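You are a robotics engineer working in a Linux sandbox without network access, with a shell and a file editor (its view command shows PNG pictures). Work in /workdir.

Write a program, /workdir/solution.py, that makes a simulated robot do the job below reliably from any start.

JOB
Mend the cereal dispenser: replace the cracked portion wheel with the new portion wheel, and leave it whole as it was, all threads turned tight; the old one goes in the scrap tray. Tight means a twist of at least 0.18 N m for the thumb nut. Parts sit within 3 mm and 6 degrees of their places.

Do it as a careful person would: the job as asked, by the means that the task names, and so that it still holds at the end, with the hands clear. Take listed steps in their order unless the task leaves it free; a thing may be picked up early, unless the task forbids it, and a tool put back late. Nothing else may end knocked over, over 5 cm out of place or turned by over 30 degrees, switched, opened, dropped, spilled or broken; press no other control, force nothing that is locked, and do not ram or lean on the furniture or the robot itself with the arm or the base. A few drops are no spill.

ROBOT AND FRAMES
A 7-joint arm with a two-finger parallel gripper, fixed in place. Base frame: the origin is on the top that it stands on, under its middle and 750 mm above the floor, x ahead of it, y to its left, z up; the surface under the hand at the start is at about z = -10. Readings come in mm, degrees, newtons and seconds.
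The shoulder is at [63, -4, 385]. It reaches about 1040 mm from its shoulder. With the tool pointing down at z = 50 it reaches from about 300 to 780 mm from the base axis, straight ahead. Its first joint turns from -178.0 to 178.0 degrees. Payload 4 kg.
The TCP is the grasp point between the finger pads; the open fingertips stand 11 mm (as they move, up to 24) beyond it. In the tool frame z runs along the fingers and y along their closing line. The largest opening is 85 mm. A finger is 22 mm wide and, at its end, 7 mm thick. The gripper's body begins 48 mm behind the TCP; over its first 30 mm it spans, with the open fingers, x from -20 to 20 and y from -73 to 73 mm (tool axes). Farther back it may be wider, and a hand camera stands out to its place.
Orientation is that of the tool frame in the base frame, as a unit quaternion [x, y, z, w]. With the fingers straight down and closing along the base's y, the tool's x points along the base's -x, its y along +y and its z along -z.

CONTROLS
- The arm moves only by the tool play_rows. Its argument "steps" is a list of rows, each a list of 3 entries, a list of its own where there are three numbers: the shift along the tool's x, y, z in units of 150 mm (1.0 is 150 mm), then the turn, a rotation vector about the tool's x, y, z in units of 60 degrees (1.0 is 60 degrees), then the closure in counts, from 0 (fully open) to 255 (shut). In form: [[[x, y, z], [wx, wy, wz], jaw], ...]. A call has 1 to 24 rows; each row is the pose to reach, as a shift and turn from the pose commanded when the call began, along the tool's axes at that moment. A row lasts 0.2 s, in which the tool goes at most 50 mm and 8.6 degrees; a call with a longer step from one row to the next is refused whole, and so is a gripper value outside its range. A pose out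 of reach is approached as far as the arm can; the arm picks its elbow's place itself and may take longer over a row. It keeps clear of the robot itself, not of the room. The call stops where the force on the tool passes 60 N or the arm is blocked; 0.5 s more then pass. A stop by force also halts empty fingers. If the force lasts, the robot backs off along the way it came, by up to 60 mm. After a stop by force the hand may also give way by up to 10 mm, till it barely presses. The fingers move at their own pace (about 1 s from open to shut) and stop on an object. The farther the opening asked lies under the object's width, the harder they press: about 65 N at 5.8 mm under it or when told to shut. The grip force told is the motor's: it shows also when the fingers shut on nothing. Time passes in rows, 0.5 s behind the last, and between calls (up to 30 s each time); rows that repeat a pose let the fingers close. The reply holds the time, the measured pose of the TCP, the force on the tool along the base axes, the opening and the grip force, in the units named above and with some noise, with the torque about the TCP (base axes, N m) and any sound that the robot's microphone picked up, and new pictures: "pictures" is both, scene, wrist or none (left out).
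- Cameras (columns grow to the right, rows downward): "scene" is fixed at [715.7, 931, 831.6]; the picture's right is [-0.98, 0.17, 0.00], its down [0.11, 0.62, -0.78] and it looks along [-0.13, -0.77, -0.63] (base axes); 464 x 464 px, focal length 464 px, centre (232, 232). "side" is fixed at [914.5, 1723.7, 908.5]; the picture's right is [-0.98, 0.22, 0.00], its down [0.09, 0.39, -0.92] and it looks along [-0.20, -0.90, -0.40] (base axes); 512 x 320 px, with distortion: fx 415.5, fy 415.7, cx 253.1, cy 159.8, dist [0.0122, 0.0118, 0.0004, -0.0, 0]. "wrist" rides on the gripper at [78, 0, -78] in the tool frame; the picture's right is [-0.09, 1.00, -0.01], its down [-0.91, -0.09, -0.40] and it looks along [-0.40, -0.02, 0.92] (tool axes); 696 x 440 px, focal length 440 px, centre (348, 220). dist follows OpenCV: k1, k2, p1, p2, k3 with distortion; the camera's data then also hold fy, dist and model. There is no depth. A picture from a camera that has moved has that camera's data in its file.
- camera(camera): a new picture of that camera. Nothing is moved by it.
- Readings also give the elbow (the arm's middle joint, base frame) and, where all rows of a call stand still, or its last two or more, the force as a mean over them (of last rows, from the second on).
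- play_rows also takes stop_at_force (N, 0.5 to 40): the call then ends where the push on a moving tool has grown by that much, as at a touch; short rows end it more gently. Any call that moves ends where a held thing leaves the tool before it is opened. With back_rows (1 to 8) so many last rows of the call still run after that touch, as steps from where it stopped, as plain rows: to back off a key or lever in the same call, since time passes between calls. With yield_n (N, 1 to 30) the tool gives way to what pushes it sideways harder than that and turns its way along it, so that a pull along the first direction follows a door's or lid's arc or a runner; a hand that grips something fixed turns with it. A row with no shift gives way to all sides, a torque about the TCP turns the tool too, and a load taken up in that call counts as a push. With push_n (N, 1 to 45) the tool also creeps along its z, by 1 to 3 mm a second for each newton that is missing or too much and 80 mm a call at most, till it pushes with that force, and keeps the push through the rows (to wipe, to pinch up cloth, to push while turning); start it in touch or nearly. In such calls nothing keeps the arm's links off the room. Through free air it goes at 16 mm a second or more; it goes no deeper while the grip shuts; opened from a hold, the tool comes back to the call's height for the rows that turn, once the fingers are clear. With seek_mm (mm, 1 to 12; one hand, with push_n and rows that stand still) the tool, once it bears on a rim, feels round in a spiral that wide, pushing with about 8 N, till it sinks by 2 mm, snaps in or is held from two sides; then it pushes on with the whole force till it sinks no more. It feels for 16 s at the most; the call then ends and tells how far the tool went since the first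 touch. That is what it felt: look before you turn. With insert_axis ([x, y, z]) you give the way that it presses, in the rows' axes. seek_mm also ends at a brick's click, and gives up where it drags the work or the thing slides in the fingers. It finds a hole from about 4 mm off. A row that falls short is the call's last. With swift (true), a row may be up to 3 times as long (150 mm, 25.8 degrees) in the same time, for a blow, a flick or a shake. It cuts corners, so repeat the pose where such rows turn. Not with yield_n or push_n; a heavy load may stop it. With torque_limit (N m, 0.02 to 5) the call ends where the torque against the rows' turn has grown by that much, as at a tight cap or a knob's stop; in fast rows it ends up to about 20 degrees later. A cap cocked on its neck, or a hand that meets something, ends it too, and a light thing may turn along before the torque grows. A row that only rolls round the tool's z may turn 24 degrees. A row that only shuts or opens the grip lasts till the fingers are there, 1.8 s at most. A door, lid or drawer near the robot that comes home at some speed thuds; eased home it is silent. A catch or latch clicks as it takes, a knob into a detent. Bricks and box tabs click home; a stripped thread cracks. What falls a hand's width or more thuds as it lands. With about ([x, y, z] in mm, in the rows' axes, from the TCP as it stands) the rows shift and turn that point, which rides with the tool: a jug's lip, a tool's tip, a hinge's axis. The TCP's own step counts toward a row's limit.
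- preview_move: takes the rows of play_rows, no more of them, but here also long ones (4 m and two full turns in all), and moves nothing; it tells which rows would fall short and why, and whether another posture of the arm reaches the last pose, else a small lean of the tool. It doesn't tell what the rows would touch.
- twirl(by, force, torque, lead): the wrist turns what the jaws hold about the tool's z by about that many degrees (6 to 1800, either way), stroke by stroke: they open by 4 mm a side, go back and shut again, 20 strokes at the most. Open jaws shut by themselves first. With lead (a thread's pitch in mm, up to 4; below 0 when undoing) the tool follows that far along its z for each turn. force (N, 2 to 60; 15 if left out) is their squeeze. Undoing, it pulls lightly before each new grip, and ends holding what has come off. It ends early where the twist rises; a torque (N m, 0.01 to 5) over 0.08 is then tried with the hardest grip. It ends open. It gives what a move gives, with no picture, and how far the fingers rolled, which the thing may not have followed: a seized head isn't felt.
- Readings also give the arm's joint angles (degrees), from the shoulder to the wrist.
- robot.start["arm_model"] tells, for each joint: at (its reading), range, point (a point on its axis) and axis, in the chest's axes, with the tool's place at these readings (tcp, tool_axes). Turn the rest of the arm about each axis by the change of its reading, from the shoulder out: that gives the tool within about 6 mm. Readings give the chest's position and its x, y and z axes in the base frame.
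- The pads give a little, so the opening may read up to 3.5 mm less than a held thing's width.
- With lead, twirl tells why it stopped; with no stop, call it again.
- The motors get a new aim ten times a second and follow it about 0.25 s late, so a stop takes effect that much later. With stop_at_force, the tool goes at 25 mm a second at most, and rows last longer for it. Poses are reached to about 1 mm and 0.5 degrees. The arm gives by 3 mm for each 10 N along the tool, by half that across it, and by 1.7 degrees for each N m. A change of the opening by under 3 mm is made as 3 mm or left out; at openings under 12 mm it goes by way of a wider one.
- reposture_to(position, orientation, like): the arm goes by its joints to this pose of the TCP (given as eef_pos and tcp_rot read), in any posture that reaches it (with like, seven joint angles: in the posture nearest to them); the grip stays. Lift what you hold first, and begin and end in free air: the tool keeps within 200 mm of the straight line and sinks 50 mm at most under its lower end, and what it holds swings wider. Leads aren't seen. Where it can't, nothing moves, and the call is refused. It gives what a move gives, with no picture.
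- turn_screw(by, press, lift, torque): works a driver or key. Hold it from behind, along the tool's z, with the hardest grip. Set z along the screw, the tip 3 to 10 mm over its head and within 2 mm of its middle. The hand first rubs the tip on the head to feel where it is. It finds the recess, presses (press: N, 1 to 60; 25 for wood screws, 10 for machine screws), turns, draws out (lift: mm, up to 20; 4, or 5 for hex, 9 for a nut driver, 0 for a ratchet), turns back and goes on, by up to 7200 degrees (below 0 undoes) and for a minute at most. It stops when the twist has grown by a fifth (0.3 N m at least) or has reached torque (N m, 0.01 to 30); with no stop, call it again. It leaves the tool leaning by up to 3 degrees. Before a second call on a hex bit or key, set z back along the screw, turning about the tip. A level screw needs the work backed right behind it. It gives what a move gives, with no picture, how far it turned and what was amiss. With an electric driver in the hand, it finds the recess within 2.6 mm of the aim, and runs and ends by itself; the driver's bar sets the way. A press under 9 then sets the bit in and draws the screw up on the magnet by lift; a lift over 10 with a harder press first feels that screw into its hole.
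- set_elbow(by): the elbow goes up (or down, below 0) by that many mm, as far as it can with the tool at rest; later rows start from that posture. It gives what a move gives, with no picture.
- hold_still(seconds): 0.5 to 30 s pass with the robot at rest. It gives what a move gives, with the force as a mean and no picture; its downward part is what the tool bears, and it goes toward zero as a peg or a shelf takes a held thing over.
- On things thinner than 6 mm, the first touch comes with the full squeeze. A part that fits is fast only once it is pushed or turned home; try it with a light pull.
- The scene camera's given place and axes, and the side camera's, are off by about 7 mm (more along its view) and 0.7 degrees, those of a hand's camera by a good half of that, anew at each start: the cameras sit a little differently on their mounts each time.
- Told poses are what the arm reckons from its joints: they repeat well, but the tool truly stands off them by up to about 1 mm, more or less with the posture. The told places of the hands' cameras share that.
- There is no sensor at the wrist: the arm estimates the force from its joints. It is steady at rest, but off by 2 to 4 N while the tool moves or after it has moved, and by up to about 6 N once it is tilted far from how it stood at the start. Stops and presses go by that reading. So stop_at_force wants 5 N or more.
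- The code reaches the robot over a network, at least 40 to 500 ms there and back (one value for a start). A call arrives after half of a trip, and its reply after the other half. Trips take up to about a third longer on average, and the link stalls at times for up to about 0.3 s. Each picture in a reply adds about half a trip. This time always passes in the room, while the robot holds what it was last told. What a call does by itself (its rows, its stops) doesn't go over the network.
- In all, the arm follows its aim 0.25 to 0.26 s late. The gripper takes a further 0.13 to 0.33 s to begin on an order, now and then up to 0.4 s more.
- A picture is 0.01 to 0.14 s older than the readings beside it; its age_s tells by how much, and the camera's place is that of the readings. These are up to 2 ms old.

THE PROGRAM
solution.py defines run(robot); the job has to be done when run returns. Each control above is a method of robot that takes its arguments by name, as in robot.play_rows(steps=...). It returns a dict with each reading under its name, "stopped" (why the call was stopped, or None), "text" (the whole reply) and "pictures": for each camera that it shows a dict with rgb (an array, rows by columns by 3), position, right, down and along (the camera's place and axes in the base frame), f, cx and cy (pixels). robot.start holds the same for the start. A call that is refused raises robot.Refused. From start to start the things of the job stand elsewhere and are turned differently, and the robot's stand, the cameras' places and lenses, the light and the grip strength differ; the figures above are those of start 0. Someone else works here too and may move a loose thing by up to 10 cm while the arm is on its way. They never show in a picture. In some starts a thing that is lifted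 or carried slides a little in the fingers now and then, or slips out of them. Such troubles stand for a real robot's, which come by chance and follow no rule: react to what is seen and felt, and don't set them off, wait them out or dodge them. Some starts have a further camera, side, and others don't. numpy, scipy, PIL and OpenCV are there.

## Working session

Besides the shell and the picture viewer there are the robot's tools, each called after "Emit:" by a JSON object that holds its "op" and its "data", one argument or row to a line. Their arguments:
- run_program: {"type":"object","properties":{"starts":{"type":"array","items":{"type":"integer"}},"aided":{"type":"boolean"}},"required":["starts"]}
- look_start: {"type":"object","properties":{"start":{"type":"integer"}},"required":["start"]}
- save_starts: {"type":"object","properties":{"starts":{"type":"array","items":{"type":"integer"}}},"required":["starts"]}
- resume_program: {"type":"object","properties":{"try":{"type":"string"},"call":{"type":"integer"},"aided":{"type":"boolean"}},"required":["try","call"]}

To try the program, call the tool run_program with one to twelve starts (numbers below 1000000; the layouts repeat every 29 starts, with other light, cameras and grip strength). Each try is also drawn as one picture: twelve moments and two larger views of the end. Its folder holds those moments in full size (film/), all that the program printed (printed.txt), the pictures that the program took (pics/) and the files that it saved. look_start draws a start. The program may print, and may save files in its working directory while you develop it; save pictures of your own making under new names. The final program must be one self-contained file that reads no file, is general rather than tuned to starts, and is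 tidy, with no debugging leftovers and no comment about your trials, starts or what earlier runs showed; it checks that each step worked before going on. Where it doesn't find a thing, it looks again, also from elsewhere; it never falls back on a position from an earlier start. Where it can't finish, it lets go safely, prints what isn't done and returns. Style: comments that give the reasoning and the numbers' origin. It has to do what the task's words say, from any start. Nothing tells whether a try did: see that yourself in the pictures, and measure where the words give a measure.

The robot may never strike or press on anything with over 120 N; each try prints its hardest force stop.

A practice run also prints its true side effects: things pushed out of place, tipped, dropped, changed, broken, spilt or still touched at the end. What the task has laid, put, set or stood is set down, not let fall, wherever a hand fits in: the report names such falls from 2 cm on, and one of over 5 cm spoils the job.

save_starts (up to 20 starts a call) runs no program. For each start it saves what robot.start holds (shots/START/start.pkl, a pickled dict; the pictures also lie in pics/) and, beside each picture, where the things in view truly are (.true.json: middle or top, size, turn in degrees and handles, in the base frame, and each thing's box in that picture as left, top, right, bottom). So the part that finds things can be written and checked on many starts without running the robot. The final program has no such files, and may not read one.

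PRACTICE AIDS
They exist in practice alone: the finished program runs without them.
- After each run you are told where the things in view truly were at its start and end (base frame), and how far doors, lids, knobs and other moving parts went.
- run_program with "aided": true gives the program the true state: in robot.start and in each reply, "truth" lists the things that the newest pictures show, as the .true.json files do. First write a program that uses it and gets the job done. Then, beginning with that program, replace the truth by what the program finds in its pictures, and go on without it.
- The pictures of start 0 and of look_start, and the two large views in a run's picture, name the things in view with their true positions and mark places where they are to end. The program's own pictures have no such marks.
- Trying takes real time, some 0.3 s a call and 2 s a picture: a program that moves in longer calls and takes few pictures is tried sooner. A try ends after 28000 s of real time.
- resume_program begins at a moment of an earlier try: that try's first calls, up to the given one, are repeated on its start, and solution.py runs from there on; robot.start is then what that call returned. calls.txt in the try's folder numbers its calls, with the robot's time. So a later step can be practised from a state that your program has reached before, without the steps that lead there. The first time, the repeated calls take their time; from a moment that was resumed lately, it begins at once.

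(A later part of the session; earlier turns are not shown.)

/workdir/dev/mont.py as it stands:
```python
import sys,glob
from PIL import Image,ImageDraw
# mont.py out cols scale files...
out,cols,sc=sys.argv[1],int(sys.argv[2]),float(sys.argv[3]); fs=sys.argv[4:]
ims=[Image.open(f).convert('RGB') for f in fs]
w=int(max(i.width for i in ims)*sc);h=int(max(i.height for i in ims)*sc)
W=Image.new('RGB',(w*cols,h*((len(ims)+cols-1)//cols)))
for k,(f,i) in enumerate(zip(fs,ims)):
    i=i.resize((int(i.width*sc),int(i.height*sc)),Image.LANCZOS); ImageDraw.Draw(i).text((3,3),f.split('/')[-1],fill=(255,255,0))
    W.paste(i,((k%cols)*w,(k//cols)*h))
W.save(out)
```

Emit:
{"op": "run_program", "data": {
  "starts": [29,30,31,32,33,34,36,42,45,50,51,56],
  "aided": true
}}

```text
start 29: the program ran to its end; ended at 23 s after 17 calls; force stops 0; side effects: none; picture: runs/015_start29/film.png
truly, at the start (base frame, mm): portion wheel middle [403.0, 82.0, 15.0], turned 101.0 degrees; baffle plate middle [559.0, 138.0, 109.0], turned -143.0 degrees; cereal stirrer middle [547.0, 139.0, 133.0], turned -143.0 degrees; cereal hopper middle [555.0, 144.0, 155.0], turned -143.0 degrees; hopper lid middle [555.0, 144.0, 215.0], turned -143.0 degrees; thumb nut middle [555.0, 144.0, 150.0], turned -143.0 degrees; cracked portion wheel middle [555.0, 144.0, 99.0], turned -143.0 degrees; scrap top [311.0, -68.0, -5.0], turned -161.0 degrees
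truly, at the end (base frame, mm): portion wheel middle [403.0, 82.0, 15.0], turned 101.0 degrees; baffle plate middle [559.0, 138.0, 109.0], turned -143.0 degrees; cereal stirrer middle [547.0, 139.0, 133.0], turned -143.0 degrees; cereal hopper middle [555.0, 144.0, 155.0], turned -143.0 degrees; hopper lid middle [555.0, 144.0, 215.0], turned -143.0 degrees; thumb nut middle [555.0, 144.0, 150.0], turned -143.0 degrees; cracked portion wheel middle [555.0, 144.0, 99.0], turned -143.0 degrees; scrap top [311.0, -68.0, -5.0], turned -161.0 degrees; leaflet middle [915.0, 140.0, 114.0], turned -137.0 degrees
['scene', 'wrist', 'side'] [-5. 16.]
   [1] t=4 [-14.8, 17.5, -47.0, 77.9, 12.8, 90.2, 97.5]
   [3] t=-1 [521.4 225.3 405.4] [3.8, 34.5, -42.5, 67.4, 22.5, 86.1, 85.5] 102 [294.7, 9.0, 733.9]
   [5] t=-1 [528.8 -31.4 450.3] [-20.5, 24.1, -27.2, 70.4, 10.8, 87.9, 61.1] 70 [216.1, -64.9, 769.9]
   [7] t=-1 [576.  135.8 338.6] [-16.3, 41.7, -39.5, 70.6, 5.4, 75.3, 79.6] 81 [324.0, -84.0, 700.9]
   [9] t=-1 [570.6 135.8 311.3] [8.2, 34.7, -11.1, 76.7, 6.4, 69.3, -3.4] 1 [297.1, 29.2, 730.9]
   [11] t=-1 [565.4  77.5 320.2] [-1.6, 35.3, 1.9, 76.5, -20.5, 75.9, -54.2] -72 [303.0, -12.0, 728.1]
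   [13] t=-1 [532.   76.8 405.9] [18.0, 23.6, 14.1, 76.9, -5.8, 80.1, -97.8] -103 [223.0, 47.0, 770.0]
   [15] t=-1 [438.2 277.5 450.6] [34.7, 21.8, -2.5, 71.1, 1.2, 87.2, -70.7] -70 [190.9, 84.1, 776.1]
   [17] t=-1 [567.7 162.  339.2] [28.2, 36.1, -0.8, 71.5, 20.4, 78.0, -48.0] -30 [281.1, 111.9, 725.1]
real 21 s, cpu 2, calls 17

start 30: the program ran to its end; ended at 25 s after 17 calls; force stops 0; side effects: none; picture: runs/015_start30/film.png
truly, at the start (base frame, mm): portion wheel middle [615.0, 293.0, 22.0], turned -159.0 degrees; baffle plate middle [457.0, 166.0, 115.0], turned -2.0 degrees; cereal stirrer middle [466.0, 157.0, 139.0], turned -2.0 degrees; cereal hopper middle [456.0, 158.0, 160.0], turned -2.0 degrees; hopper lid middle [456.0, 158.0, 220.0], turned -2.0 degrees; thumb nut middle [456.0, 158.0, 156.0], turned -2.0 degrees; cracked portion wheel middle [456.0, 158.0, 105.0], turned -2.0 degrees; scrap top [760.0, 133.0, 2.0], turned -11.0 degrees
truly, at the end (base frame, mm): portion wheel middle [615.0, 293.0, 22.0], turned -159.0 degrees; baffle plate middle [457.0, 166.0, 115.0], turned -2.0 degrees; cereal stirrer middle [466.0, 157.0, 139.0], turned -2.0 degrees; cereal hopper middle [456.0, 158.0, 160.0], turned -2.0 degrees; hopper lid middle [456.0, 158.0, 220.0], turned -2.0 degrees; thumb nut middle [456.0, 158.0, 156.0], turned -2.0 degrees; cracked portion wheel middle [456.0, 158.0, 105.0], turned -2.0 degrees; scrap top [760.0, 133.0, 2.0], turned -11.0 degrees; leaflet middle [208.0, 413.0, 123.0], turned -5.0 degrees; scrap tray middle [760.0, 133.0, 13.0], turned -11.0 degrees
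['scene', 'wrist', 'side'] [-26.   2.]
   [1] t=4 [-14.9, 17.8, -48.5, 77.0, 13.4, 91.2, 97.1]
   [3] t=-1 [392.4 210.4 409.8] [-4.8, 18.7, -50.3, 90.6, 14.7, 77.9, 86.1] 101 [189.1, -18.9, 785.2]
   [5] t=-1 [529.7  14.2 450.3] [-16.9, 24.6, -30.2, 70.3, 11.8, 88.1, 60.2] 70 [222.9, -56.1, 768.9]
   [7] t=-1 [469.5 146.8 339.8] [-22.8, 31.0, -45.0, 91.2, 1.6, 67.5, 83.3] 82 [252.9, -88.9, 748.0]
   [9] t=-1 [467.3 159.4 311.7] [8.8, 24.0, -17.3, 95.6, 7.7, 61.7, -6.7] 0 [228.1, 20.0, 769.8]
   [11] t=-1 [478.8 100.  323.2] [-1.8, 25.8, -2.5, 92.8, -18.8, 70.1, -51.0] -71 [243.0, -10.9, 764.1]
   [13] t=-1 [450.5  96.3 409.9] [17.6, 13.0, 5.1, 90.8, -1.3, 76.0, -100.6] -102 [153.1, 23.9, 794.8]
   [15] t=-1 [409.8 313.4 450.2] [34.8, 22.3, -11.3, 70.8, 4.5, 87.3, -73.5] -70 [193.9, 86.0, 774.0]
   [17] t=-1 [464.8 187.3 337.6] [30.9, 25.9, -10.2, 90.0, 24.4, 72.7, -57.4] -31 [219.8, 88.9, 764.2]
real 22 s, cpu 2, calls 17

start 31: the program ran to its end; ended at 20 s after 17 calls; force stops 0; side effects: none; picture: runs/015_start31/film.png
truly, at the start (base frame, mm): portion wheel middle [289.0, 137.0, 19.0], turned -141.0 degrees; baffle plate middle [432.0, 274.0, 123.0], turned -130.0 degrees; cereal stirrer middle [418.0, 272.0, 150.0], turned -130.0 degrees; cereal hopper middle [425.0, 280.0, 173.0], turned -130.0 degrees; hopper lid middle [425.0, 280.0, 240.0], turned -130.0 degrees; thumb nut middle [425.0, 280.0, 169.0], turned -130.0 degrees; cracked portion wheel middle [425.0, 280.0, 112.0], turned -130.0 degrees; scrap top [424.0, -64.0, -4.0], turned -131.0 degrees
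truly, at the end (base frame, mm): portion wheel middle [289.0, 137.0, 19.0], turned -141.0 degrees; baffle plate middle [432.0, 274.0, 123.0], turned -130.0 degrees; cereal stirrer middle [418.0, 272.0, 150.0], turned -130.0 degrees; cereal hopper middle [425.0, 280.0, 173.0], turned -130.0 degrees; hopper lid middle [425.0, 280.0, 240.0], turned -130.0 degrees; thumb nut middle [425.0, 280.0, 169.0], turned -130.0 degrees; cracked portion wheel middle [425.0, 280.0, 112.0], turned -130.0 degrees; scrap top [424.0, -64.0, -4.0], turned -131.0 degrees
['scene', 'wrist', 'side'] [-5. 20.]
   [1] t=3 [49.2, 18.2, -3.0, 80.2, 1.0, 81.5, 109.3]
   [3] t=-1 [382.4 308.2 422.1] [43.8, 18.7, 0.3, 80.8, -0.1, 80.3, 106.5] 106 [161.1, 89.1, 783.0]
   [5] t=-1 [507.9 140.9 450.7] [29.1, 21.7, 18.4, 71.9, -6.5, 87.2, 75.7] 70 [200.0, 72.0, 775.1]
   [7] t=-1 [439.5 247.1 343.7] [24.3, 25.9, 6.3, 88.3, -22.4, 73.7, 106.7] 84 [230.1, 70.9, 763.0]
   [9] t=-1 [415.6 283.4 320.5] [57.0, 25.2, 27.2, 92.9, -12.5, 64.7, 10.8] -1 [164.0, 148.9, 763.9]
   [11] t=-1 [461.6 250.  339. ] [43.4, 32.5, 39.4, 84.7, -37.4, 82.9, -39.9] -74 [230.9, 152.8, 737.1]
   [13] t=-1 [447.2 248.6 422.6] [67.1, 26.5, 55.7, 79.2, -21.7, 85.4, -85.1] -105 [141.9, 174.2, 759.1]
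   [15] t=-1 [312.8 396.3 449.9] [82.0, 24.1, 39.9, 72.3, -15.0, 88.8, -56.9] -70 [90.8, 173.2, 767.1]
   [17] t=-1 [405.2 323.  338.6] [78.4, 32.2, 38.0, 84.7, 0.6, 71.5, -37.3] -34 [111.9, 222.1, 739.1]
real 20 s, cpu 2, calls 17

start 32: the program ran to its end; ended at 30 s after 17 calls; force stops 0; side effects: none; picture: runs/015_start32/film.png
truly, at the start (base frame, mm): portion wheel middle [455.0, 98.0, 21.0], turned 118.0 degrees; baffle plate middle [512.0, 258.0, 116.0], turned -124.0 degrees; cereal stirrer middle [500.0, 255.0, 141.0], turned -124.0 degrees; cereal hopper middle [506.0, 263.0, 162.0], turned -124.0 degrees; hopper lid middle [506.0, 263.0, 223.0], turned -124.0 degrees; thumb nut middle [506.0, 263.0, 158.0], turned -124.0 degrees; cracked portion wheel middle [506.0, 263.0, 106.0], turned -124.0 degrees; scrap top [355.0, -95.0, 0.0], turned -134.0 degrees
truly, at the end (base frame, mm): portion wheel middle [455.0, 98.0, 21.0], turned 118.0 degrees; baffle plate middle [512.0, 258.0, 116.0], turned -124.0 degrees; cereal stirrer middle [500.0, 255.0, 141.0], turned -124.0 degrees; cereal hopper middle [506.0, 263.0, 162.0], turned -124.0 degrees; hopper lid middle [506.0, 263.0, 223.0], turned -124.0 degrees; thumb nut middle [506.0, 263.0, 158.0], turned -124.0 degrees; cracked portion wheel middle [506.0, 263.0, 106.0], turned -124.0 degrees; scrap top [355.0, -95.0, 0.0], turned -134.0 degrees
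['scene', 'wrist', 'side'] [4. 7.]
   [1] t=4 [4.1, 13.3, 34.7, 81.4, -7.6, 87.9, -101.5]
   [3] t=-1 [518.6 199.7 407.6] [32.0, 26.7, 14.4, 71.7, -6.5, 82.3, -97.2] -102 [225.1, 95.9, 760.1]
   [5] t=-1 [357.9 362.9 450.6] [49.2, 21.7, -2.3, 71.2, 1.1, 87.0, -70.7] -70 [166.1, 114.0, 776.1]
   [7] t=-1 [502.2 270.1 342. ] [49.2, 33.7, 11.2, 75.6, 14.0, 74.9, -93.2] -80 [217.0, 174.0, 734.0]
   [9] t=-1 [523.5 267.7 311.4] [21.7, 35.8, -14.4, 75.2, 8.8, 70.0, -5.8] 1 [290.1, 85.1, 727.1]
   [11] t=-1 [480.3 327.4 320.3] [35.7, 40.8, -24.9, 70.4, 34.0, 82.9, 46.4] 72 [285.1, 154.0, 704.9]
   [13] t=-1 [453.6 312.3 407.9] [16.2, 32.4, -40.8, 69.6, 20.6, 85.2, 86.6] 102 [274.9, 55.0, 742.1]
   [15] t=-1 [521.9  85.9 450.6] [-5.4, 23.8, -25.8, 70.6, 10.1, 87.7, 61.8] 70 [225.9, -22.0, 771.0]
   [17] t=-1 [545.6 255.8 334.8] [4.4, 41.2, -25.2, 66.9, -3.7, 77.2, 37.1] 31 [334.9, 15.0, 703.1]
real 24 s, cpu 2, calls 17

start 33: the program ran to its end; ended at 28 s after 17 calls; force stops 0; side effects: none; picture: runs/015_start33/film.png
truly, at the start (base frame, mm): portion wheel middle [504.0, 258.0, 21.0], turned -121.0 degrees; baffle plate middle [658.0, 308.0, 121.0], turned -135.0 degrees; cereal stirrer middle [645.0, 307.0, 146.0], turned -135.0 degrees; cereal hopper middle [652.0, 314.0, 169.0], turned -135.0 degrees; hopper lid middle [652.0, 314.0, 233.0], turned -135.0 degrees; thumb nut middle [652.0, 314.0, 165.0], turned -135.0 degrees; cracked portion wheel middle [652.0, 314.0, 111.0], turned -135.0 degrees; scrap top [552.0, -53.0, -1.0], turned -159.0 degrees; scrap tray middle [552.0, -53.0, 10.0], turned -159.0 degrees
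truly, at the end (base frame, mm): portion wheel middle [504.0, 258.0, 21.0], turned -121.0 degrees; baffle plate middle [658.0, 308.0, 121.0], turned -135.0 degrees; cereal stirrer middle [645.0, 307.0, 146.0], turned -135.0 degrees; cereal hopper middle [652.0, 314.0, 169.0], turned -135.0 degrees; hopper lid middle [652.0, 314.0, 233.0], turned -135.0 degrees; thumb nut middle [652.0, 314.0, 165.0], turned -135.0 degrees; cracked portion wheel middle [652.0, 314.0, 111.0], turned -135.0 degrees; scrap top [552.0, -53.0, -1.0], turned -159.0 degrees
['scene', 'wrist', 'side'] [ 8. 26.]
   [1] t=4 [-28.4, 17.9, -46.3, 86.5, 13.0, 81.4, 96.8]
   [3] t=-1 [586.6 369.9 405.3] [29.5, 56.9, -38.2, 19.3, 32.9, 107.5, 97.5] 104 [368.0, 167.0, 618.1]
   [5] t=-1 [524.8  65.  450.5] [-13.5, 25.5, -35.6, 70.3, 14.5, 88.6, 58.2] 70 [231.0, -47.9, 765.8]
   [7] t=-1 [658.2 304.2 337.5] [12.3, 64.4, -40.4, 20.0, 16.1, 100.1, 79.0] 80 [430.0, 73.9, 569.9]
   [9] t=-1 [665.6 315.7 309.1] [24.1, 62.8, -20.9, 21.5, 18.8, 96.9, -3.7] 0 [402.9, 146.9, 579.0]
   [11] t=-1 [678.5 255.7 319.1] [10.1, 64.4, -23.7, 20.0, 1.5, 100.0, -73.3] -74 [433.9, 60.1, 569.1]
   [13] t=-1 [649.2 247.5 405.7] [20.3, 52.3, -11.3, 25.0, 9.2, 102.7, -107.3] -105 [372.9, 110.1, 643.0]
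   [15] t=-1 [374.6 348.9 449.9] [30.9, 24.2, -28.2, 70.5, 11.5, 88.0, -79.3] -70 [208.6, 82.0, 770.1]
   [17] t=-1 [645.3 328.  335.6] [35.5, 62.6, -17.5, 20.0, 35.7, 102.4, -39.9] -30 [366.9, 211.9, 580.0]
real 24 s, cpu 2, calls 17

start 34: the program ran to its end; ended at 23 s after 17 calls; force stops 0; side effects: none; picture: runs/015_start34/film.png
truly, at the start (base frame, mm): portion wheel middle [500.0, 223.0, 24.0], turned 9.0 degrees; baffle plate middle [330.0, 259.0, 117.0], turned 11.0 degrees; cereal stirrer middle [341.0, 253.0, 142.0], turned 11.0 degrees; cereal hopper middle [332.0, 251.0, 163.0], turned 11.0 degrees; hopper lid middle [332.0, 251.0, 223.0], turned 11.0 degrees; thumb nut middle [332.0, 251.0, 159.0], turned 11.0 degrees; cracked portion wheel middle [332.0, 251.0, 108.0], turned 11.0 degrees; scrap top [588.0, 436.0, 3.0], turned 0.0 degrees
truly, at the end (base frame, mm): portion wheel middle [500.0, 223.0, 24.0], turned 9.0 degrees; baffle plate middle [330.0, 259.0, 117.0], turned 11.0 degrees; cereal stirrer middle [341.0, 253.0, 142.0], turned 11.0 degrees; cereal hopper middle [332.0, 251.0, 163.0], turned 11.0 degrees; hopper lid middle [332.0, 251.0, 223.0], turned 11.0 degrees; thumb nut middle [332.0, 251.0, 159.0], turned 11.0 degrees; cracked portion wheel middle [332.0, 251.0, 108.0], turned 11.0 degrees; scrap top [588.0, 436.0, 3.0], turned 0.0 degrees; leaflet middle [-7.0, 433.0, 124.0], turned 23.0 degrees; scrap tray middle [588.0, 436.0, 14.0], turned 0.0 degrees
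['scene', 'wrist', 'side'] [-2. -1.]
   [1] t=3 [51.5, 9.2, 0.1, 82.7, -0.1, 88.2, 110.2]
   [3] t=-1 [265.6 259.9 405.6] [51.0, 4.0, -0.4, 102.5, -0.1, 73.3, 101.5] 101 [83.0, 19.3, 805.1]
   [5] t=-1 [493.6 180.2 450.6] [33.8, 22.0, 18.0, 71.5, -6.7, 87.7, 75.9] 70 [196.3, 83.9, 774.1]
   [7] t=-1 [333.1 234.3 338. ] [30.7, 14.9, 7.9, 106.2, -22.4, 67.7, 109.7] 82 [157.0, 50.9, 791.1]
   [9] t=-1 [330.7 266.2 308.9] [60.7, 16.1, 20.6, 107.6, -6.4, 57.3, 5.1] -2 [122.9, 101.1, 788.0]
   [11] t=-1 [385.1 221.3 321.5] [45.1, 23.5, 35.3, 100.9, -31.5, 73.8, -35.5] -71 [185.9, 117.1, 769.0]
   [13] t=-1 [374.5 201.3 405.6] [68.5, 10.9, 44.1, 97.2, -8.1, 75.0, -90.1] -100 [97.9, 76.0, 796.8]
   [15] t=-1 [275.4 418.  450. ] [79.1, 22.6, 26.4, 71.7, -9.8, 88.1, -61.4] -70 [96.9, 160.1, 771.9]
   [17] t=-1 [326.1 297.6 329.1] [83.0, 22.1, 28.2, 99.9, 10.2, 65.5, -48.1] -34 [86.0, 159.0, 774.0]
real 20 s, cpu 2, calls 17

start 36: the program ran to its end; ended at 23 s after 17 calls; force stops 0; side effects: none; picture: runs/015_start36/film.png
truly, at the start (base frame, mm): portion wheel middle [504.0, 339.0, 20.0], turned -179.0 degrees; baffle plate middle [271.0, 312.0, 121.0], turned 30.0 degrees; cereal stirrer middle [285.0, 309.0, 148.0], turned 30.0 degrees; cereal hopper middle [276.0, 304.0, 171.0], turned 30.0 degrees; hopper lid middle [276.0, 304.0, 236.0], turned 30.0 degrees; thumb nut middle [276.0, 304.0, 166.0], turned 30.0 degrees; cracked portion wheel middle [276.0, 304.0, 111.0], turned 30.0 degrees; scrap top [469.0, 565.0, -2.0], turned 24.0 degrees; leaflet middle [-98.0, 388.0, 119.0], turned 40.0 degrees
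truly, at the end (base frame, mm): portion wheel middle [504.0, 339.0, 20.0], turned -179.0 degrees; baffle plate middle [271.0, 312.0, 121.0], turned 30.0 degrees; cereal stirrer middle [285.0, 309.0, 148.0], turned 30.0 degrees; cereal hopper middle [276.0, 304.0, 171.0], turned 30.0 degrees; hopper lid middle [276.0, 304.0, 236.0], turned 30.0 degrees; thumb nut middle [276.0, 304.0, 166.0], turned 30.0 degrees; cracked portion wheel middle [276.0, 304.0, 111.0], turned 30.0 degrees; scrap top [469.0, 565.0, -2.0], turned 24.0 degrees; leaflet middle [-98.0, 388.0, 119.0], turned 40.0 degrees
['scene', 'wrist', 'side'] [-16.  -4.]
   [1] t=2 [100.2, 21.0, 5.1, 75.9, -1.8, 83.2, 84.8]
   [3] t=-1 [219.4 288.4 420.7] [63.6, 3.3, 3.1, 100.4, -0.3, 76.4, 105.6] 105 [76.1, 19.9, 804.9]
   [5] t=-1 [447.3 266.5 450.1] [47.7, 22.3, 21.1, 71.4, -7.7, 87.9, 76.9] 70 [173.2, 116.1, 773.0]
   [7] t=-1 [294.1 272.8 342.2] [42.1, 15.1, 11.2, 105.2, -22.7, 69.6, 113.2] 85 [146.0, 70.2, 791.0]
   [9] t=-1 [261.5 307.2 318.4] [74.3, 13.8, 21.9, 108.8, -6.0, 58.3, 4.6] -2 [93.0, 97.2, 793.0]
   [11] t=-1 [321.6 291.5 337.6] [60.1, 21.7, 36.8, 100.4, -31.1, 75.1, -37.9] -73 [144.9, 134.0, 774.1]
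   [13] t=-1 [313.8 285.4 420.9] [85.9, 11.8, 46.8, 93.8, -8.8, 77.8, -93.3] -104 [74.1, 89.9, 796.1]
   [15] t=-1 [184.4 453.4 450.3] [92.8, 22.7, 29.3, 71.9, -11.0, 88.1, -60.5] -70 [58.0, 166.0, 771.9]
   [17] t=-1 [241.8 343.9 336. ] [98.5, 21.0, 30.1, 100.3, 9.6, 67.0, -49.3] -36 [42.9, 153.2, 776.9]
real 20 s, cpu 2, calls 17

start 42: the program ran to its end; ended at 30 s after 17 calls; force stops 0; side effects: none; picture: runs/015_start42/film.png
truly, at the start (base frame, mm): portion wheel middle [224.0, 444.0, 19.0], turned -116.0 degrees; baffle plate middle [198.0, 632.0, 119.0], turned -85.0 degrees; cereal stirrer middle [190.0, 621.0, 145.0], turned -85.0 degrees; cereal hopper middle [189.0, 631.0, 168.0], turned -85.0 degrees; hopper lid middle [189.0, 631.0, 232.0], turned -85.0 degrees; thumb nut middle [189.0, 631.0, 163.0], turned -85.0 degrees; cracked portion wheel middle [189.0, 631.0, 109.0], turned -85.0 degrees; scrap top [462.0, 374.0, -3.0], turned -69.0 degrees
truly, at the end (base frame, mm): portion wheel middle [224.0, 444.0, 19.0], turned -116.0 degrees; baffle plate middle [198.0, 632.0, 119.0], turned -85.0 degrees; cereal stirrer middle [190.0, 621.0, 145.0], turned -85.0 degrees; cereal hopper middle [189.0, 631.0, 168.0], turned -85.0 degrees; hopper lid middle [189.0, 631.0, 232.0], turned -85.0 degrees; thumb nut middle [189.0, 631.0, 163.0], turned -85.0 degrees; cracked portion wheel middle [189.0, 631.0, 109.0], turned -85.0 degrees; scrap top [462.0, 374.0, -3.0], turned -69.0 degrees
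['scene', 'wrist', 'side'] [ -9. -11.]
   [1] t=3 [33.5, 13.7, -6.9, 77.8, 1.6, 88.7, 108.8]
   [3] t=-1 [146.1 629.  421.4] [79.3, 52.8, -15.8, 21.5, 13.1, 106.1, 103.9] 107 [127.0, 327.1, 641.0]
   [5] t=-1 [306.  401.6 449.8] [55.2, 22.3, -5.2, 70.6, 2.1, 87.5, 68.4] 70 [155.1, 128.1, 774.2]
   [7] t=-1 [232.6 635.9 339.5] [62.5, 60.0, -16.9, 25.0, -5.3, 98.5, 86.5] 83 [232.9, 319.9, 597.1]
   [9] t=-1 [198.9 620.3 318.8] [79.2, 49.9, 5.8, 45.1, -4.7, 85.1, 3.5] 1 [126.2, 315.0, 655.9]
   [11] t=-1 [231.1 609.8 338.1] [68.3, 52.9, 11.0, 38.9, -27.7, 94.6, -63.5] -75 [190.0, 310.9, 636.9]
   [13] t=-1 [205.2 599.2 421.2] [82.8, 47.2, 23.6, 33.0, -17.5, 101.7, -101.3] -108 [105.0, 307.0, 668.8]
   [15] t=-1 [ -9.2 464.5 449.2] [83.4, 23.7, -24.2, 70.7, 9.5, 87.5, -77.7] -70 [85.3, 165.1, 771.0]
   [17] t=-1 [158.5 632.2 343.8] [86.0, 54.7, -15.8, 35.6, 32.1, 96.4, -45.3] -31 [90.0, 341.0, 628.9]
real 25 s, cpu 2, calls 17

start 45: the program ran to its end; ended at 25 s after 17 calls; force stops 0; side effects: none; picture: runs/015_start45/film.png
truly, at the start (base frame, mm): portion wheel middle [403.0, 501.0, 26.0], turned 26.0 degrees; baffle plate middle [224.0, 423.0, 127.0], turned 52.0 degrees; cereal stirrer middle [238.0, 426.0, 153.0], turned 52.0 degrees; cereal hopper middle [231.0, 418.0, 176.0], turned 52.0 degrees; hopper lid middle [231.0, 418.0, 241.0], turned 52.0 degrees; thumb nut middle [231.0, 418.0, 172.0], turned 52.0 degrees; cracked portion wheel middle [231.0, 418.0, 117.0], turned 52.0 degrees; scrap top [305.0, 648.0, 4.0], turned 85.0 degrees
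truly, at the end (base frame, mm): portion wheel middle [403.0, 501.0, 26.0], turned 26.0 degrees; baffle plate middle [224.0, 423.0, 127.0], turned 52.0 degrees; cereal stirrer middle [238.0, 426.0, 153.0], turned 52.0 degrees; cereal hopper middle [231.0, 418.0, 176.0], turned 52.0 degrees; hopper lid middle [231.0, 418.0, 241.0], turned 52.0 degrees; thumb nut middle [231.0, 418.0, 172.0], turned 52.0 degrees; cracked portion wheel middle [231.0, 418.0, 117.0], turned 52.0 degrees; scrap top [305.0, 648.0, 4.0], turned 85.0 degrees; scrap tray middle [305.0, 648.0, 15.0], turned 85.0 degrees; leaflet middle [-137.0, 298.0, 127.0], turned 56.0 degrees
['scene', 'wrist', 'side'] [-31.  -8.]
   [1] t=3 [52.6, 16.9, -1.2, 81.8, 0.3, 81.3, 109.9]
   [3] t=-1 [169.5 416.2 425.2] [66.9, 17.3, -11.4, 82.7, 3.5, 80.5, 102.8] 106 [114.1, 111.9, 787.1]
   [5] t=-1 [376.1 348.2 449.6] [53.2, 21.7, 8.9, 71.4, -3.4, 87.1, 73.0] 70 [158.1, 122.0, 775.1]
   [7] t=-1 [274.3 406.5 343. ] [46.2, 27.5, -4.8, 86.1, -17.8, 73.4, 103.4] 85 [198.2, 135.9, 757.9]
   [9] t=-1 [232.5 404.6 323.9] [77.9, 22.3, 15.7, 95.0, -6.5, 63.5, 7.4] 1 [99.0, 156.0, 773.7]
   [11] t=-1 [269.7 395.6 343.3] [69.2, 27.6, 31.1, 89.2, -32.3, 79.1, -42.3] -74 [136.1, 182.9, 756.0]
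   [13] t=-1 [249.  393.8 425.6] [85.7, 18.4, 30.4, 82.7, -9.2, 81.3, -97.5] -107 [76.0, 134.9, 783.1]
   [15] t=-1 [ 78.3 469.3 449.4] [83.2, 22.1, -7.2, 71.0, 2.9, 87.1, -72.3] -70 [83.8, 155.9, 774.9]
   [17] t=-1 [194.7 429.5 345.1] [81.6, 26.2, -5.7, 87.7, 22.2, 74.4, -56.8] -33 [91.9, 181.9, 763.1]
real 21 s, cpu 2, calls 17

start 50: the program ran to its end; ended at 25 s after 17 calls; force stops 0; side effects: none; picture: runs/015_start50/film.png
truly, at the start (base frame, mm): portion wheel middle [267.0, -318.0, 19.0], turned -32.0 degrees; baffle plate middle [402.0, -297.0, 114.0], turned 169.0 degrees; cereal stirrer middle [394.0, -288.0, 139.0], turned 169.0 degrees; cereal hopper middle [403.0, -290.0, 161.0], turned 169.0 degrees; hopper lid middle [403.0, -290.0, 221.0], turned 169.0 degrees; thumb nut middle [403.0, -290.0, 156.0], turned 169.0 degrees; cracked portion wheel middle [403.0, -290.0, 105.0], turned 169.0 degrees; scrap top [100.0, -261.0, -1.0], turned 142.0 degrees
truly, at the end (base frame, mm): portion wheel middle [267.0, -318.0, 19.0], turned -32.0 degrees; baffle plate middle [402.0, -297.0, 114.0], turned 169.0 degrees; cereal stirrer middle [394.0, -288.0, 139.0], turned 169.0 degrees; cereal hopper middle [403.0, -290.0, 161.0], turned 169.0 degrees; hopper lid middle [403.0, -290.0, 221.0], turned 169.0 degrees; thumb nut middle [403.0, -290.0, 156.0], turned 169.0 degrees; cracked portion wheel middle [403.0, -290.0, 105.0], turned 169.0 degrees; scrap top [100.0, -261.0, -1.0], turned 142.0 degrees
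['scene', 'wrist', 'side'] [ 17. -10.]
   [1] t=4 [0.1, 12.8, 19.6, 88.0, -4.4, 80.1, -105.1]
   [3] t=-1 [ 382.6 -326.3  420. ] [-24.6, 22.0, 31.7, 79.0, -11.5, 82.3, -94.0] -105 [203.0, -73.1, 774.0]
   [5] t=-1 [ 501.3 -161.8  449.5] [-10.3, 21.8, 15.6, 71.7, -5.5, 87.2, -65.2] -70 [214.1, -34.0, 775.1]
   [7] t=-1 [ 426.5 -269.7  344.1] [-5.8, 27.6, 27.6, 88.0, 7.5, 70.8, -92.0] -83 [256.0, -26.1, 755.8]
   [9] t=-1 [ 405.  -288.9  320.6] [-36.5, 23.7, 5.1, 92.7, -2.3, 63.9, 2.0] 0 [193.0, -105.0, 769.9]
   [11] t=-1 [ 437.8 -248.2  335.5] [-27.4, 27.7, -10.3, 87.6, 24.2, 74.5, 49.4] 72 [230.0, -94.0, 758.0]
   [13] t=-1 [ 415.2 -246.2  420.8] [-49.0, 18.3, -20.0, 82.9, 6.4, 79.8, 98.8] 105 [141.0, -102.1, 784.8]
   [15] t=-1 [ 293.9 -408.4  450. ] [-61.6, 22.2, -2.2, 70.6, 1.0, 87.5, 69.2] 70 [130.9, -142.0, 774.9]
   [17] t=-1 [ 388.6 -322.2  343. ] [-60.0, 27.4, -4.1, 86.1, -18.1, 73.3, 52.4] 33 [152.1, -170.0, 759.0]
real 22 s, cpu 2, calls 17

start 51: the program ran to its end; ended at 25 s after 17 calls; force stops 0; side effects: none; picture: runs/015_start51/film.png
truly, at the start (base frame, mm): portion wheel middle [455.0, 321.0, 20.0], turned 30.0 degrees; baffle plate middle [609.0, 412.0, 120.0], turned -127.0 degrees; cereal stirrer middle [596.0, 409.0, 146.0], turned -127.0 degrees; cereal hopper middle [602.0, 417.0, 169.0], turned -127.0 degrees; hopper lid middle [602.0, 417.0, 233.0], turned -127.0 degrees; thumb nut middle [602.0, 417.0, 164.0], turned -127.0 degrees; cracked portion wheel middle [602.0, 417.0, 110.0], turned -127.0 degrees; scrap top [455.0, 44.0, -2.0], turned -128.0 degrees; scrap tray middle [455.0, 44.0, 8.0], turned -128.0 degrees
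truly, at the end (base frame, mm): portion wheel middle [455.0, 321.0, 20.0], turned 30.0 degrees; baffle plate middle [609.0, 412.0, 120.0], turned -127.0 degrees; cereal stirrer middle [596.0, 409.0, 146.0], turned -127.0 degrees; cereal hopper middle [602.0, 417.0, 169.0], turned -127.0 degrees; hopper lid middle [602.0, 417.0, 233.0], turned -127.0 degrees; thumb nut middle [602.0, 417.0, 164.0], turned -127.0 degrees; cracked portion wheel middle [602.0, 417.0, 110.0], turned -127.0 degrees; scrap top [455.0, 44.0, -2.0], turned -128.0 degrees; leaflet middle [945.0, 431.0, 126.0], turned -137.0 degrees
['scene', 'wrist', 'side'] [ 28. -17.]
   [1] t=4 [-26.1, 18.5, -48.4, 86.4, 13.9, 81.5, 96.2]
   [3] t=-1 [544.7 422.  405.9] [35.1, 56.8, -39.8, 19.9, 34.1, 107.4, 96.8] 104 [350.1, 195.0, 618.8]
   [5] t=-1 [507.2 141.6 450. ] [-6.5, 26.5, -40.6, 70.3, 16.7, 88.9, 56.3] 70 [242.1, -28.1, 763.0]
   [7] t=-1 [590.8 409.2 344.7] [22.7, 64.1, -42.8, 19.7, 18.2, 100.7, 77.7] 79 [409.9, 139.0, 572.0]
   [9] t=-1 [593.9 426.1 311.6] [34.9, 63.2, -23.2, 20.5, 20.8, 97.8, -5.4] -1 [370.1, 208.9, 576.8]
   [11] t=-1 [625.3 356.8 318.4] [19.4, 64.2, -25.6, 21.1, 3.2, 99.3, -73.7] -74 [418.1, 120.0, 571.0]
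   [13] t=-1 [611.9 329.3 407. ] [28.4, 53.8, -13.1, 21.7, 11.1, 104.6, -105.9] -103 [360.1, 155.9, 634.1]
   [15] t=-1 [310.7 396.4 450.1] [37.7, 24.9, -32.8, 70.6, 13.1, 88.1, -80.7] -70 [202.1, 101.0, 768.0]
   [17] t=-1 [578.1 426.2 332.8] [45.3, 63.0, -19.4, 19.9, 37.3, 102.5, -40.7] -30 [326.9, 262.1, 578.0]
real 22 s, cpu 2, calls 17

start 56: the program ran to its end; ended at 21 s after 17 calls; force stops 0; side effects: none; picture: runs/015_start56/film.png
truly, at the start (base frame, mm): portion wheel middle [472.0, 248.0, 23.0], turned 123.0 degrees; baffle plate middle [286.0, 310.0, 119.0], turned 7.0 degrees; cereal stirrer middle [297.0, 303.0, 144.0], turned 7.0 degrees; cereal hopper middle [287.0, 302.0, 166.0], turned 7.0 degrees; hopper lid middle [287.0, 302.0, 228.0], turned 7.0 degrees; thumb nut middle [287.0, 302.0, 161.0], turned 7.0 degrees; cracked portion wheel middle [287.0, 302.0, 109.0], turned 7.0 degrees; scrap top [680.0, 358.0, 2.0], turned 7.0 degrees; leaflet middle [-12.0, 527.0, 121.0], turned 16.0 degrees
truly, at the end (base frame, mm): portion wheel middle [472.0, 248.0, 23.0], turned 123.0 degrees; baffle plate middle [286.0, 310.0, 119.0], turned 7.0 degrees; cereal stirrer middle [297.0, 303.0, 144.0], turned 7.0 degrees; cereal hopper middle [287.0, 302.0, 166.0], turned 7.0 degrees; hopper lid middle [287.0, 302.0, 228.0], turned 7.0 degrees; thumb nut middle [287.0, 302.0, 161.0], turned 7.0 degrees; cracked portion wheel middle [287.0, 302.0, 109.0], turned 7.0 degrees; scrap top [680.0, 358.0, 2.0], turned 7.0 degrees; leaflet middle [-12.0, 527.0, 121.0], turned 16.0 degrees
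['scene', 'wrist', 'side'] [ 13. -12.]
   [1] t=2 [82.2, 16.4, -2.1, 82.2, 0.6, 81.3, 95.8]
   [3] t=-1 [263.5 298.9 424.4] [61.6, 7.1, 6.9, 95.5, -0.8, 77.2, 105.5] 105 [90.0, 43.9, 802.0]
   [5] t=-1 [453.5 255.8 450.3] [47.8, 22.2, 23.3, 71.8, -8.3, 87.7, 77.1] 70 [173.0, 115.1, 774.1]
   [7] t=-1 [313.4 279.  345.9] [42.5, 17.0, 13.0, 101.8, -23.1, 71.1, 112.8] 85 [155.1, 79.9, 787.0]
   [9] t=-1 [281.5 301.3 322.2] [73.6, 14.7, 25.2, 107.2, -7.2, 59.7, 7.6] -1 [97.1, 103.1, 791.0]
   [11] t=-1 [328.3 276.6 340.8] [61.3, 21.8, 41.8, 101.0, -32.0, 76.7, -35.8] -72 [143.1, 137.0, 774.2]
   [13] t=-1 [310.7 272.  424.6] [93.5, 10.9, 56.3, 95.5, -9.2, 78.2, -92.8] -104 [62.8, 84.9, 797.0]
   [15] t=-1 [197.1 449.9 450.2] [86.3, 22.3, 21.3, 71.5, -7.9, 87.8, -63.0] -70 [76.2, 160.9, 773.2]
   [17] t=-1 [258.1 333.4 342.8] [82.5, 18.7, 11.4, 99.9, 16.5, 68.9, -55.4] -35 [83.1, 134.1, 783.1]
real 18 s, cpu 2, calls 17
```

```bash
cd /workdir && ls runs/015_start29 runs/015_start29/pics | head -40; python dev/mont.py v/m.png 8 0.36 $(for s in 29 30 31 32 33 34 36 42 45 50 51 56; do for n in 003 005 007 009 011 013 015 017; do echo runs/015_start$s/pics/${n}_wrist.png; done; done)
```

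```text
runs/015_start29:
calls.txt
film
film.png
log.pkl
pics
printed.txt
solution.py

runs/015_start29/pics:
000_scene.json
000_scene.png
000_side.json
000_side.png
000_wrist.json
000_wrist.png
004_wrist.json
004_wrist.png
006_wrist.json
006_wrist.png
008_wrist.json
008_wrist.png
011_wrist.json
011_wrist.png
013_wrist.json
013_wrist.png
016_wrist.json
016_wrist.png
018_wrist.json
018_wrist.png
020_wrist.json
020_wrist.pngTraceback (most recent call last):
  File "/workdir/dev/mont.py", line 5, in <module>
    ims=[Image.open(f).convert('RGB') for f in fs]
         ~~~~~~~~~~^^^
    fp = builtins.open(filename, "rb")
FileNotFoundError: [Errno 2] No such file or directory: 'runs/015_start29/pics/003_wrist.png'
```

View /workdir/v/m.png

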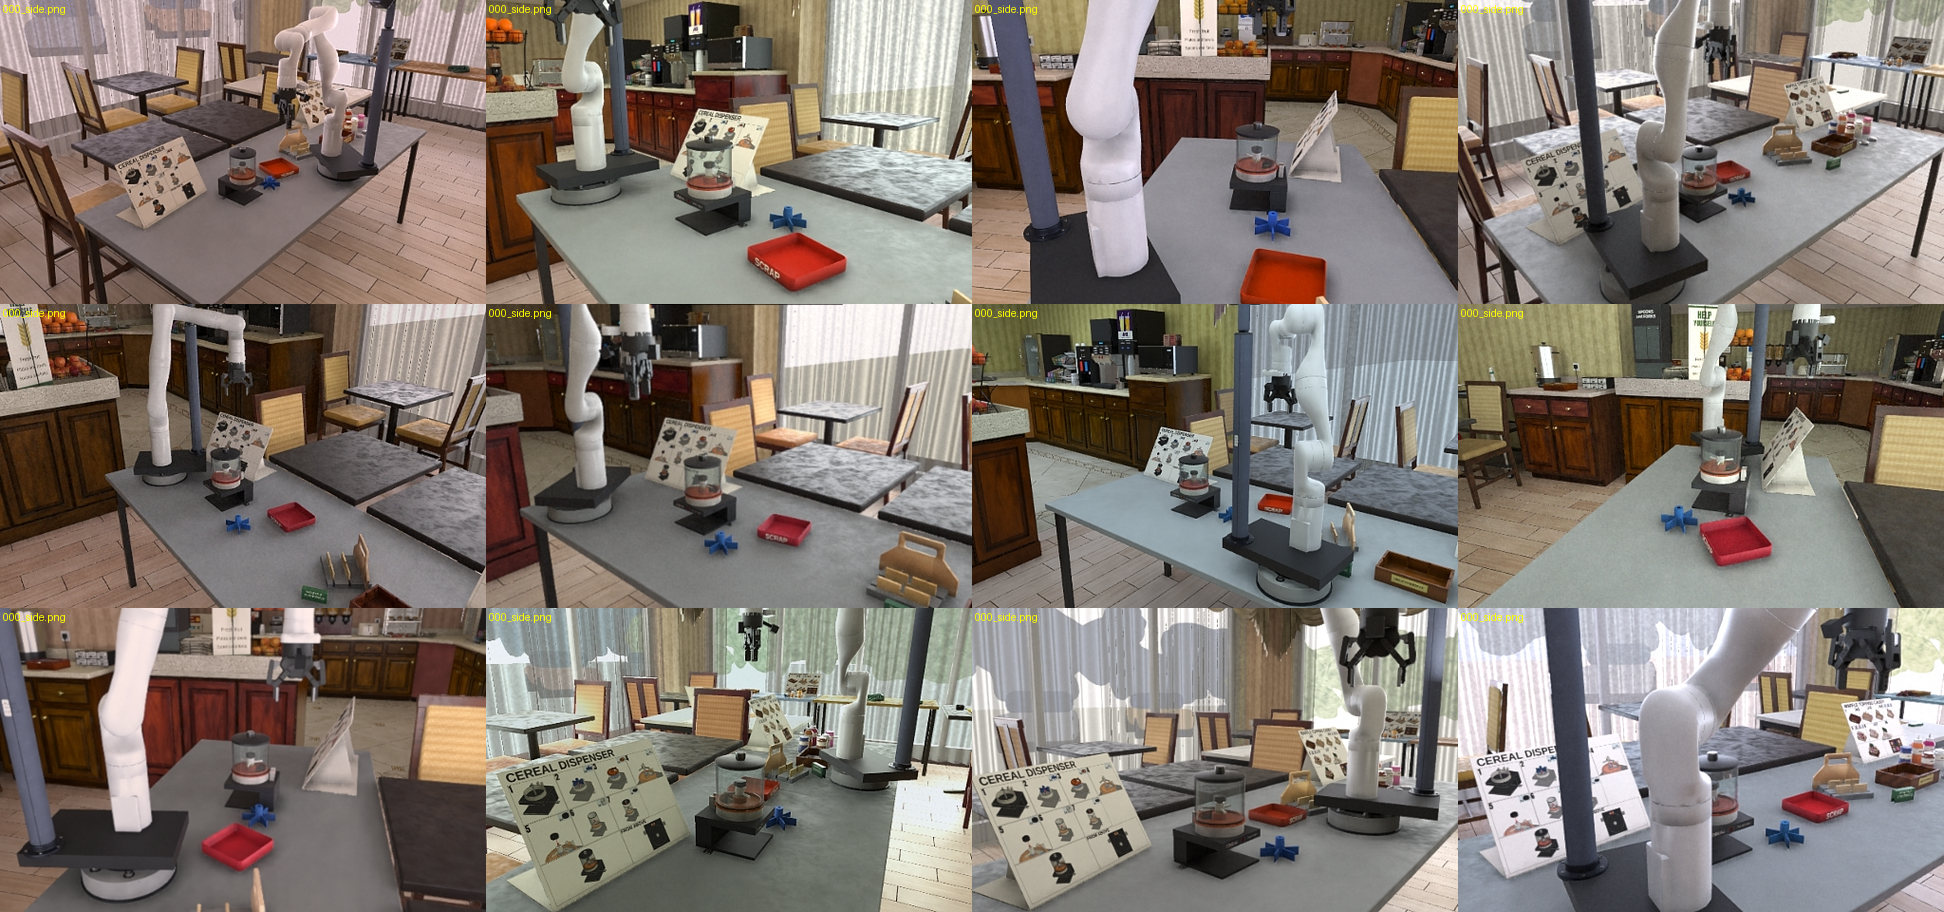

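```bash
cd /workdir && cat runs/015_start29/calls.txt | cut -c1-120 | head -12; python dev/mont.py v/m.png 8 0.355 runs/015_start*/pics/0{0[1-9],[1-9]?}_wrist.png 2>&1 >/dev/null; python dev/mont.py v/m.png 8 0.355 $(ls runs/015_start*/pics/*_wrist.png | grep -v 000_)
```

```text
1 3.5 s play_rows
2 5.1 s play_rows
3 5.2 s camera
4 7.7 s play_rows
5 7.8 s camera
6 9.7 s play_rows
7 9.8 s camera
8 12.9 s play_rows
9 13.0 s camera
10 16.1 s play_rows
11 16.2 s camera
12 18.1 s play_rows
```

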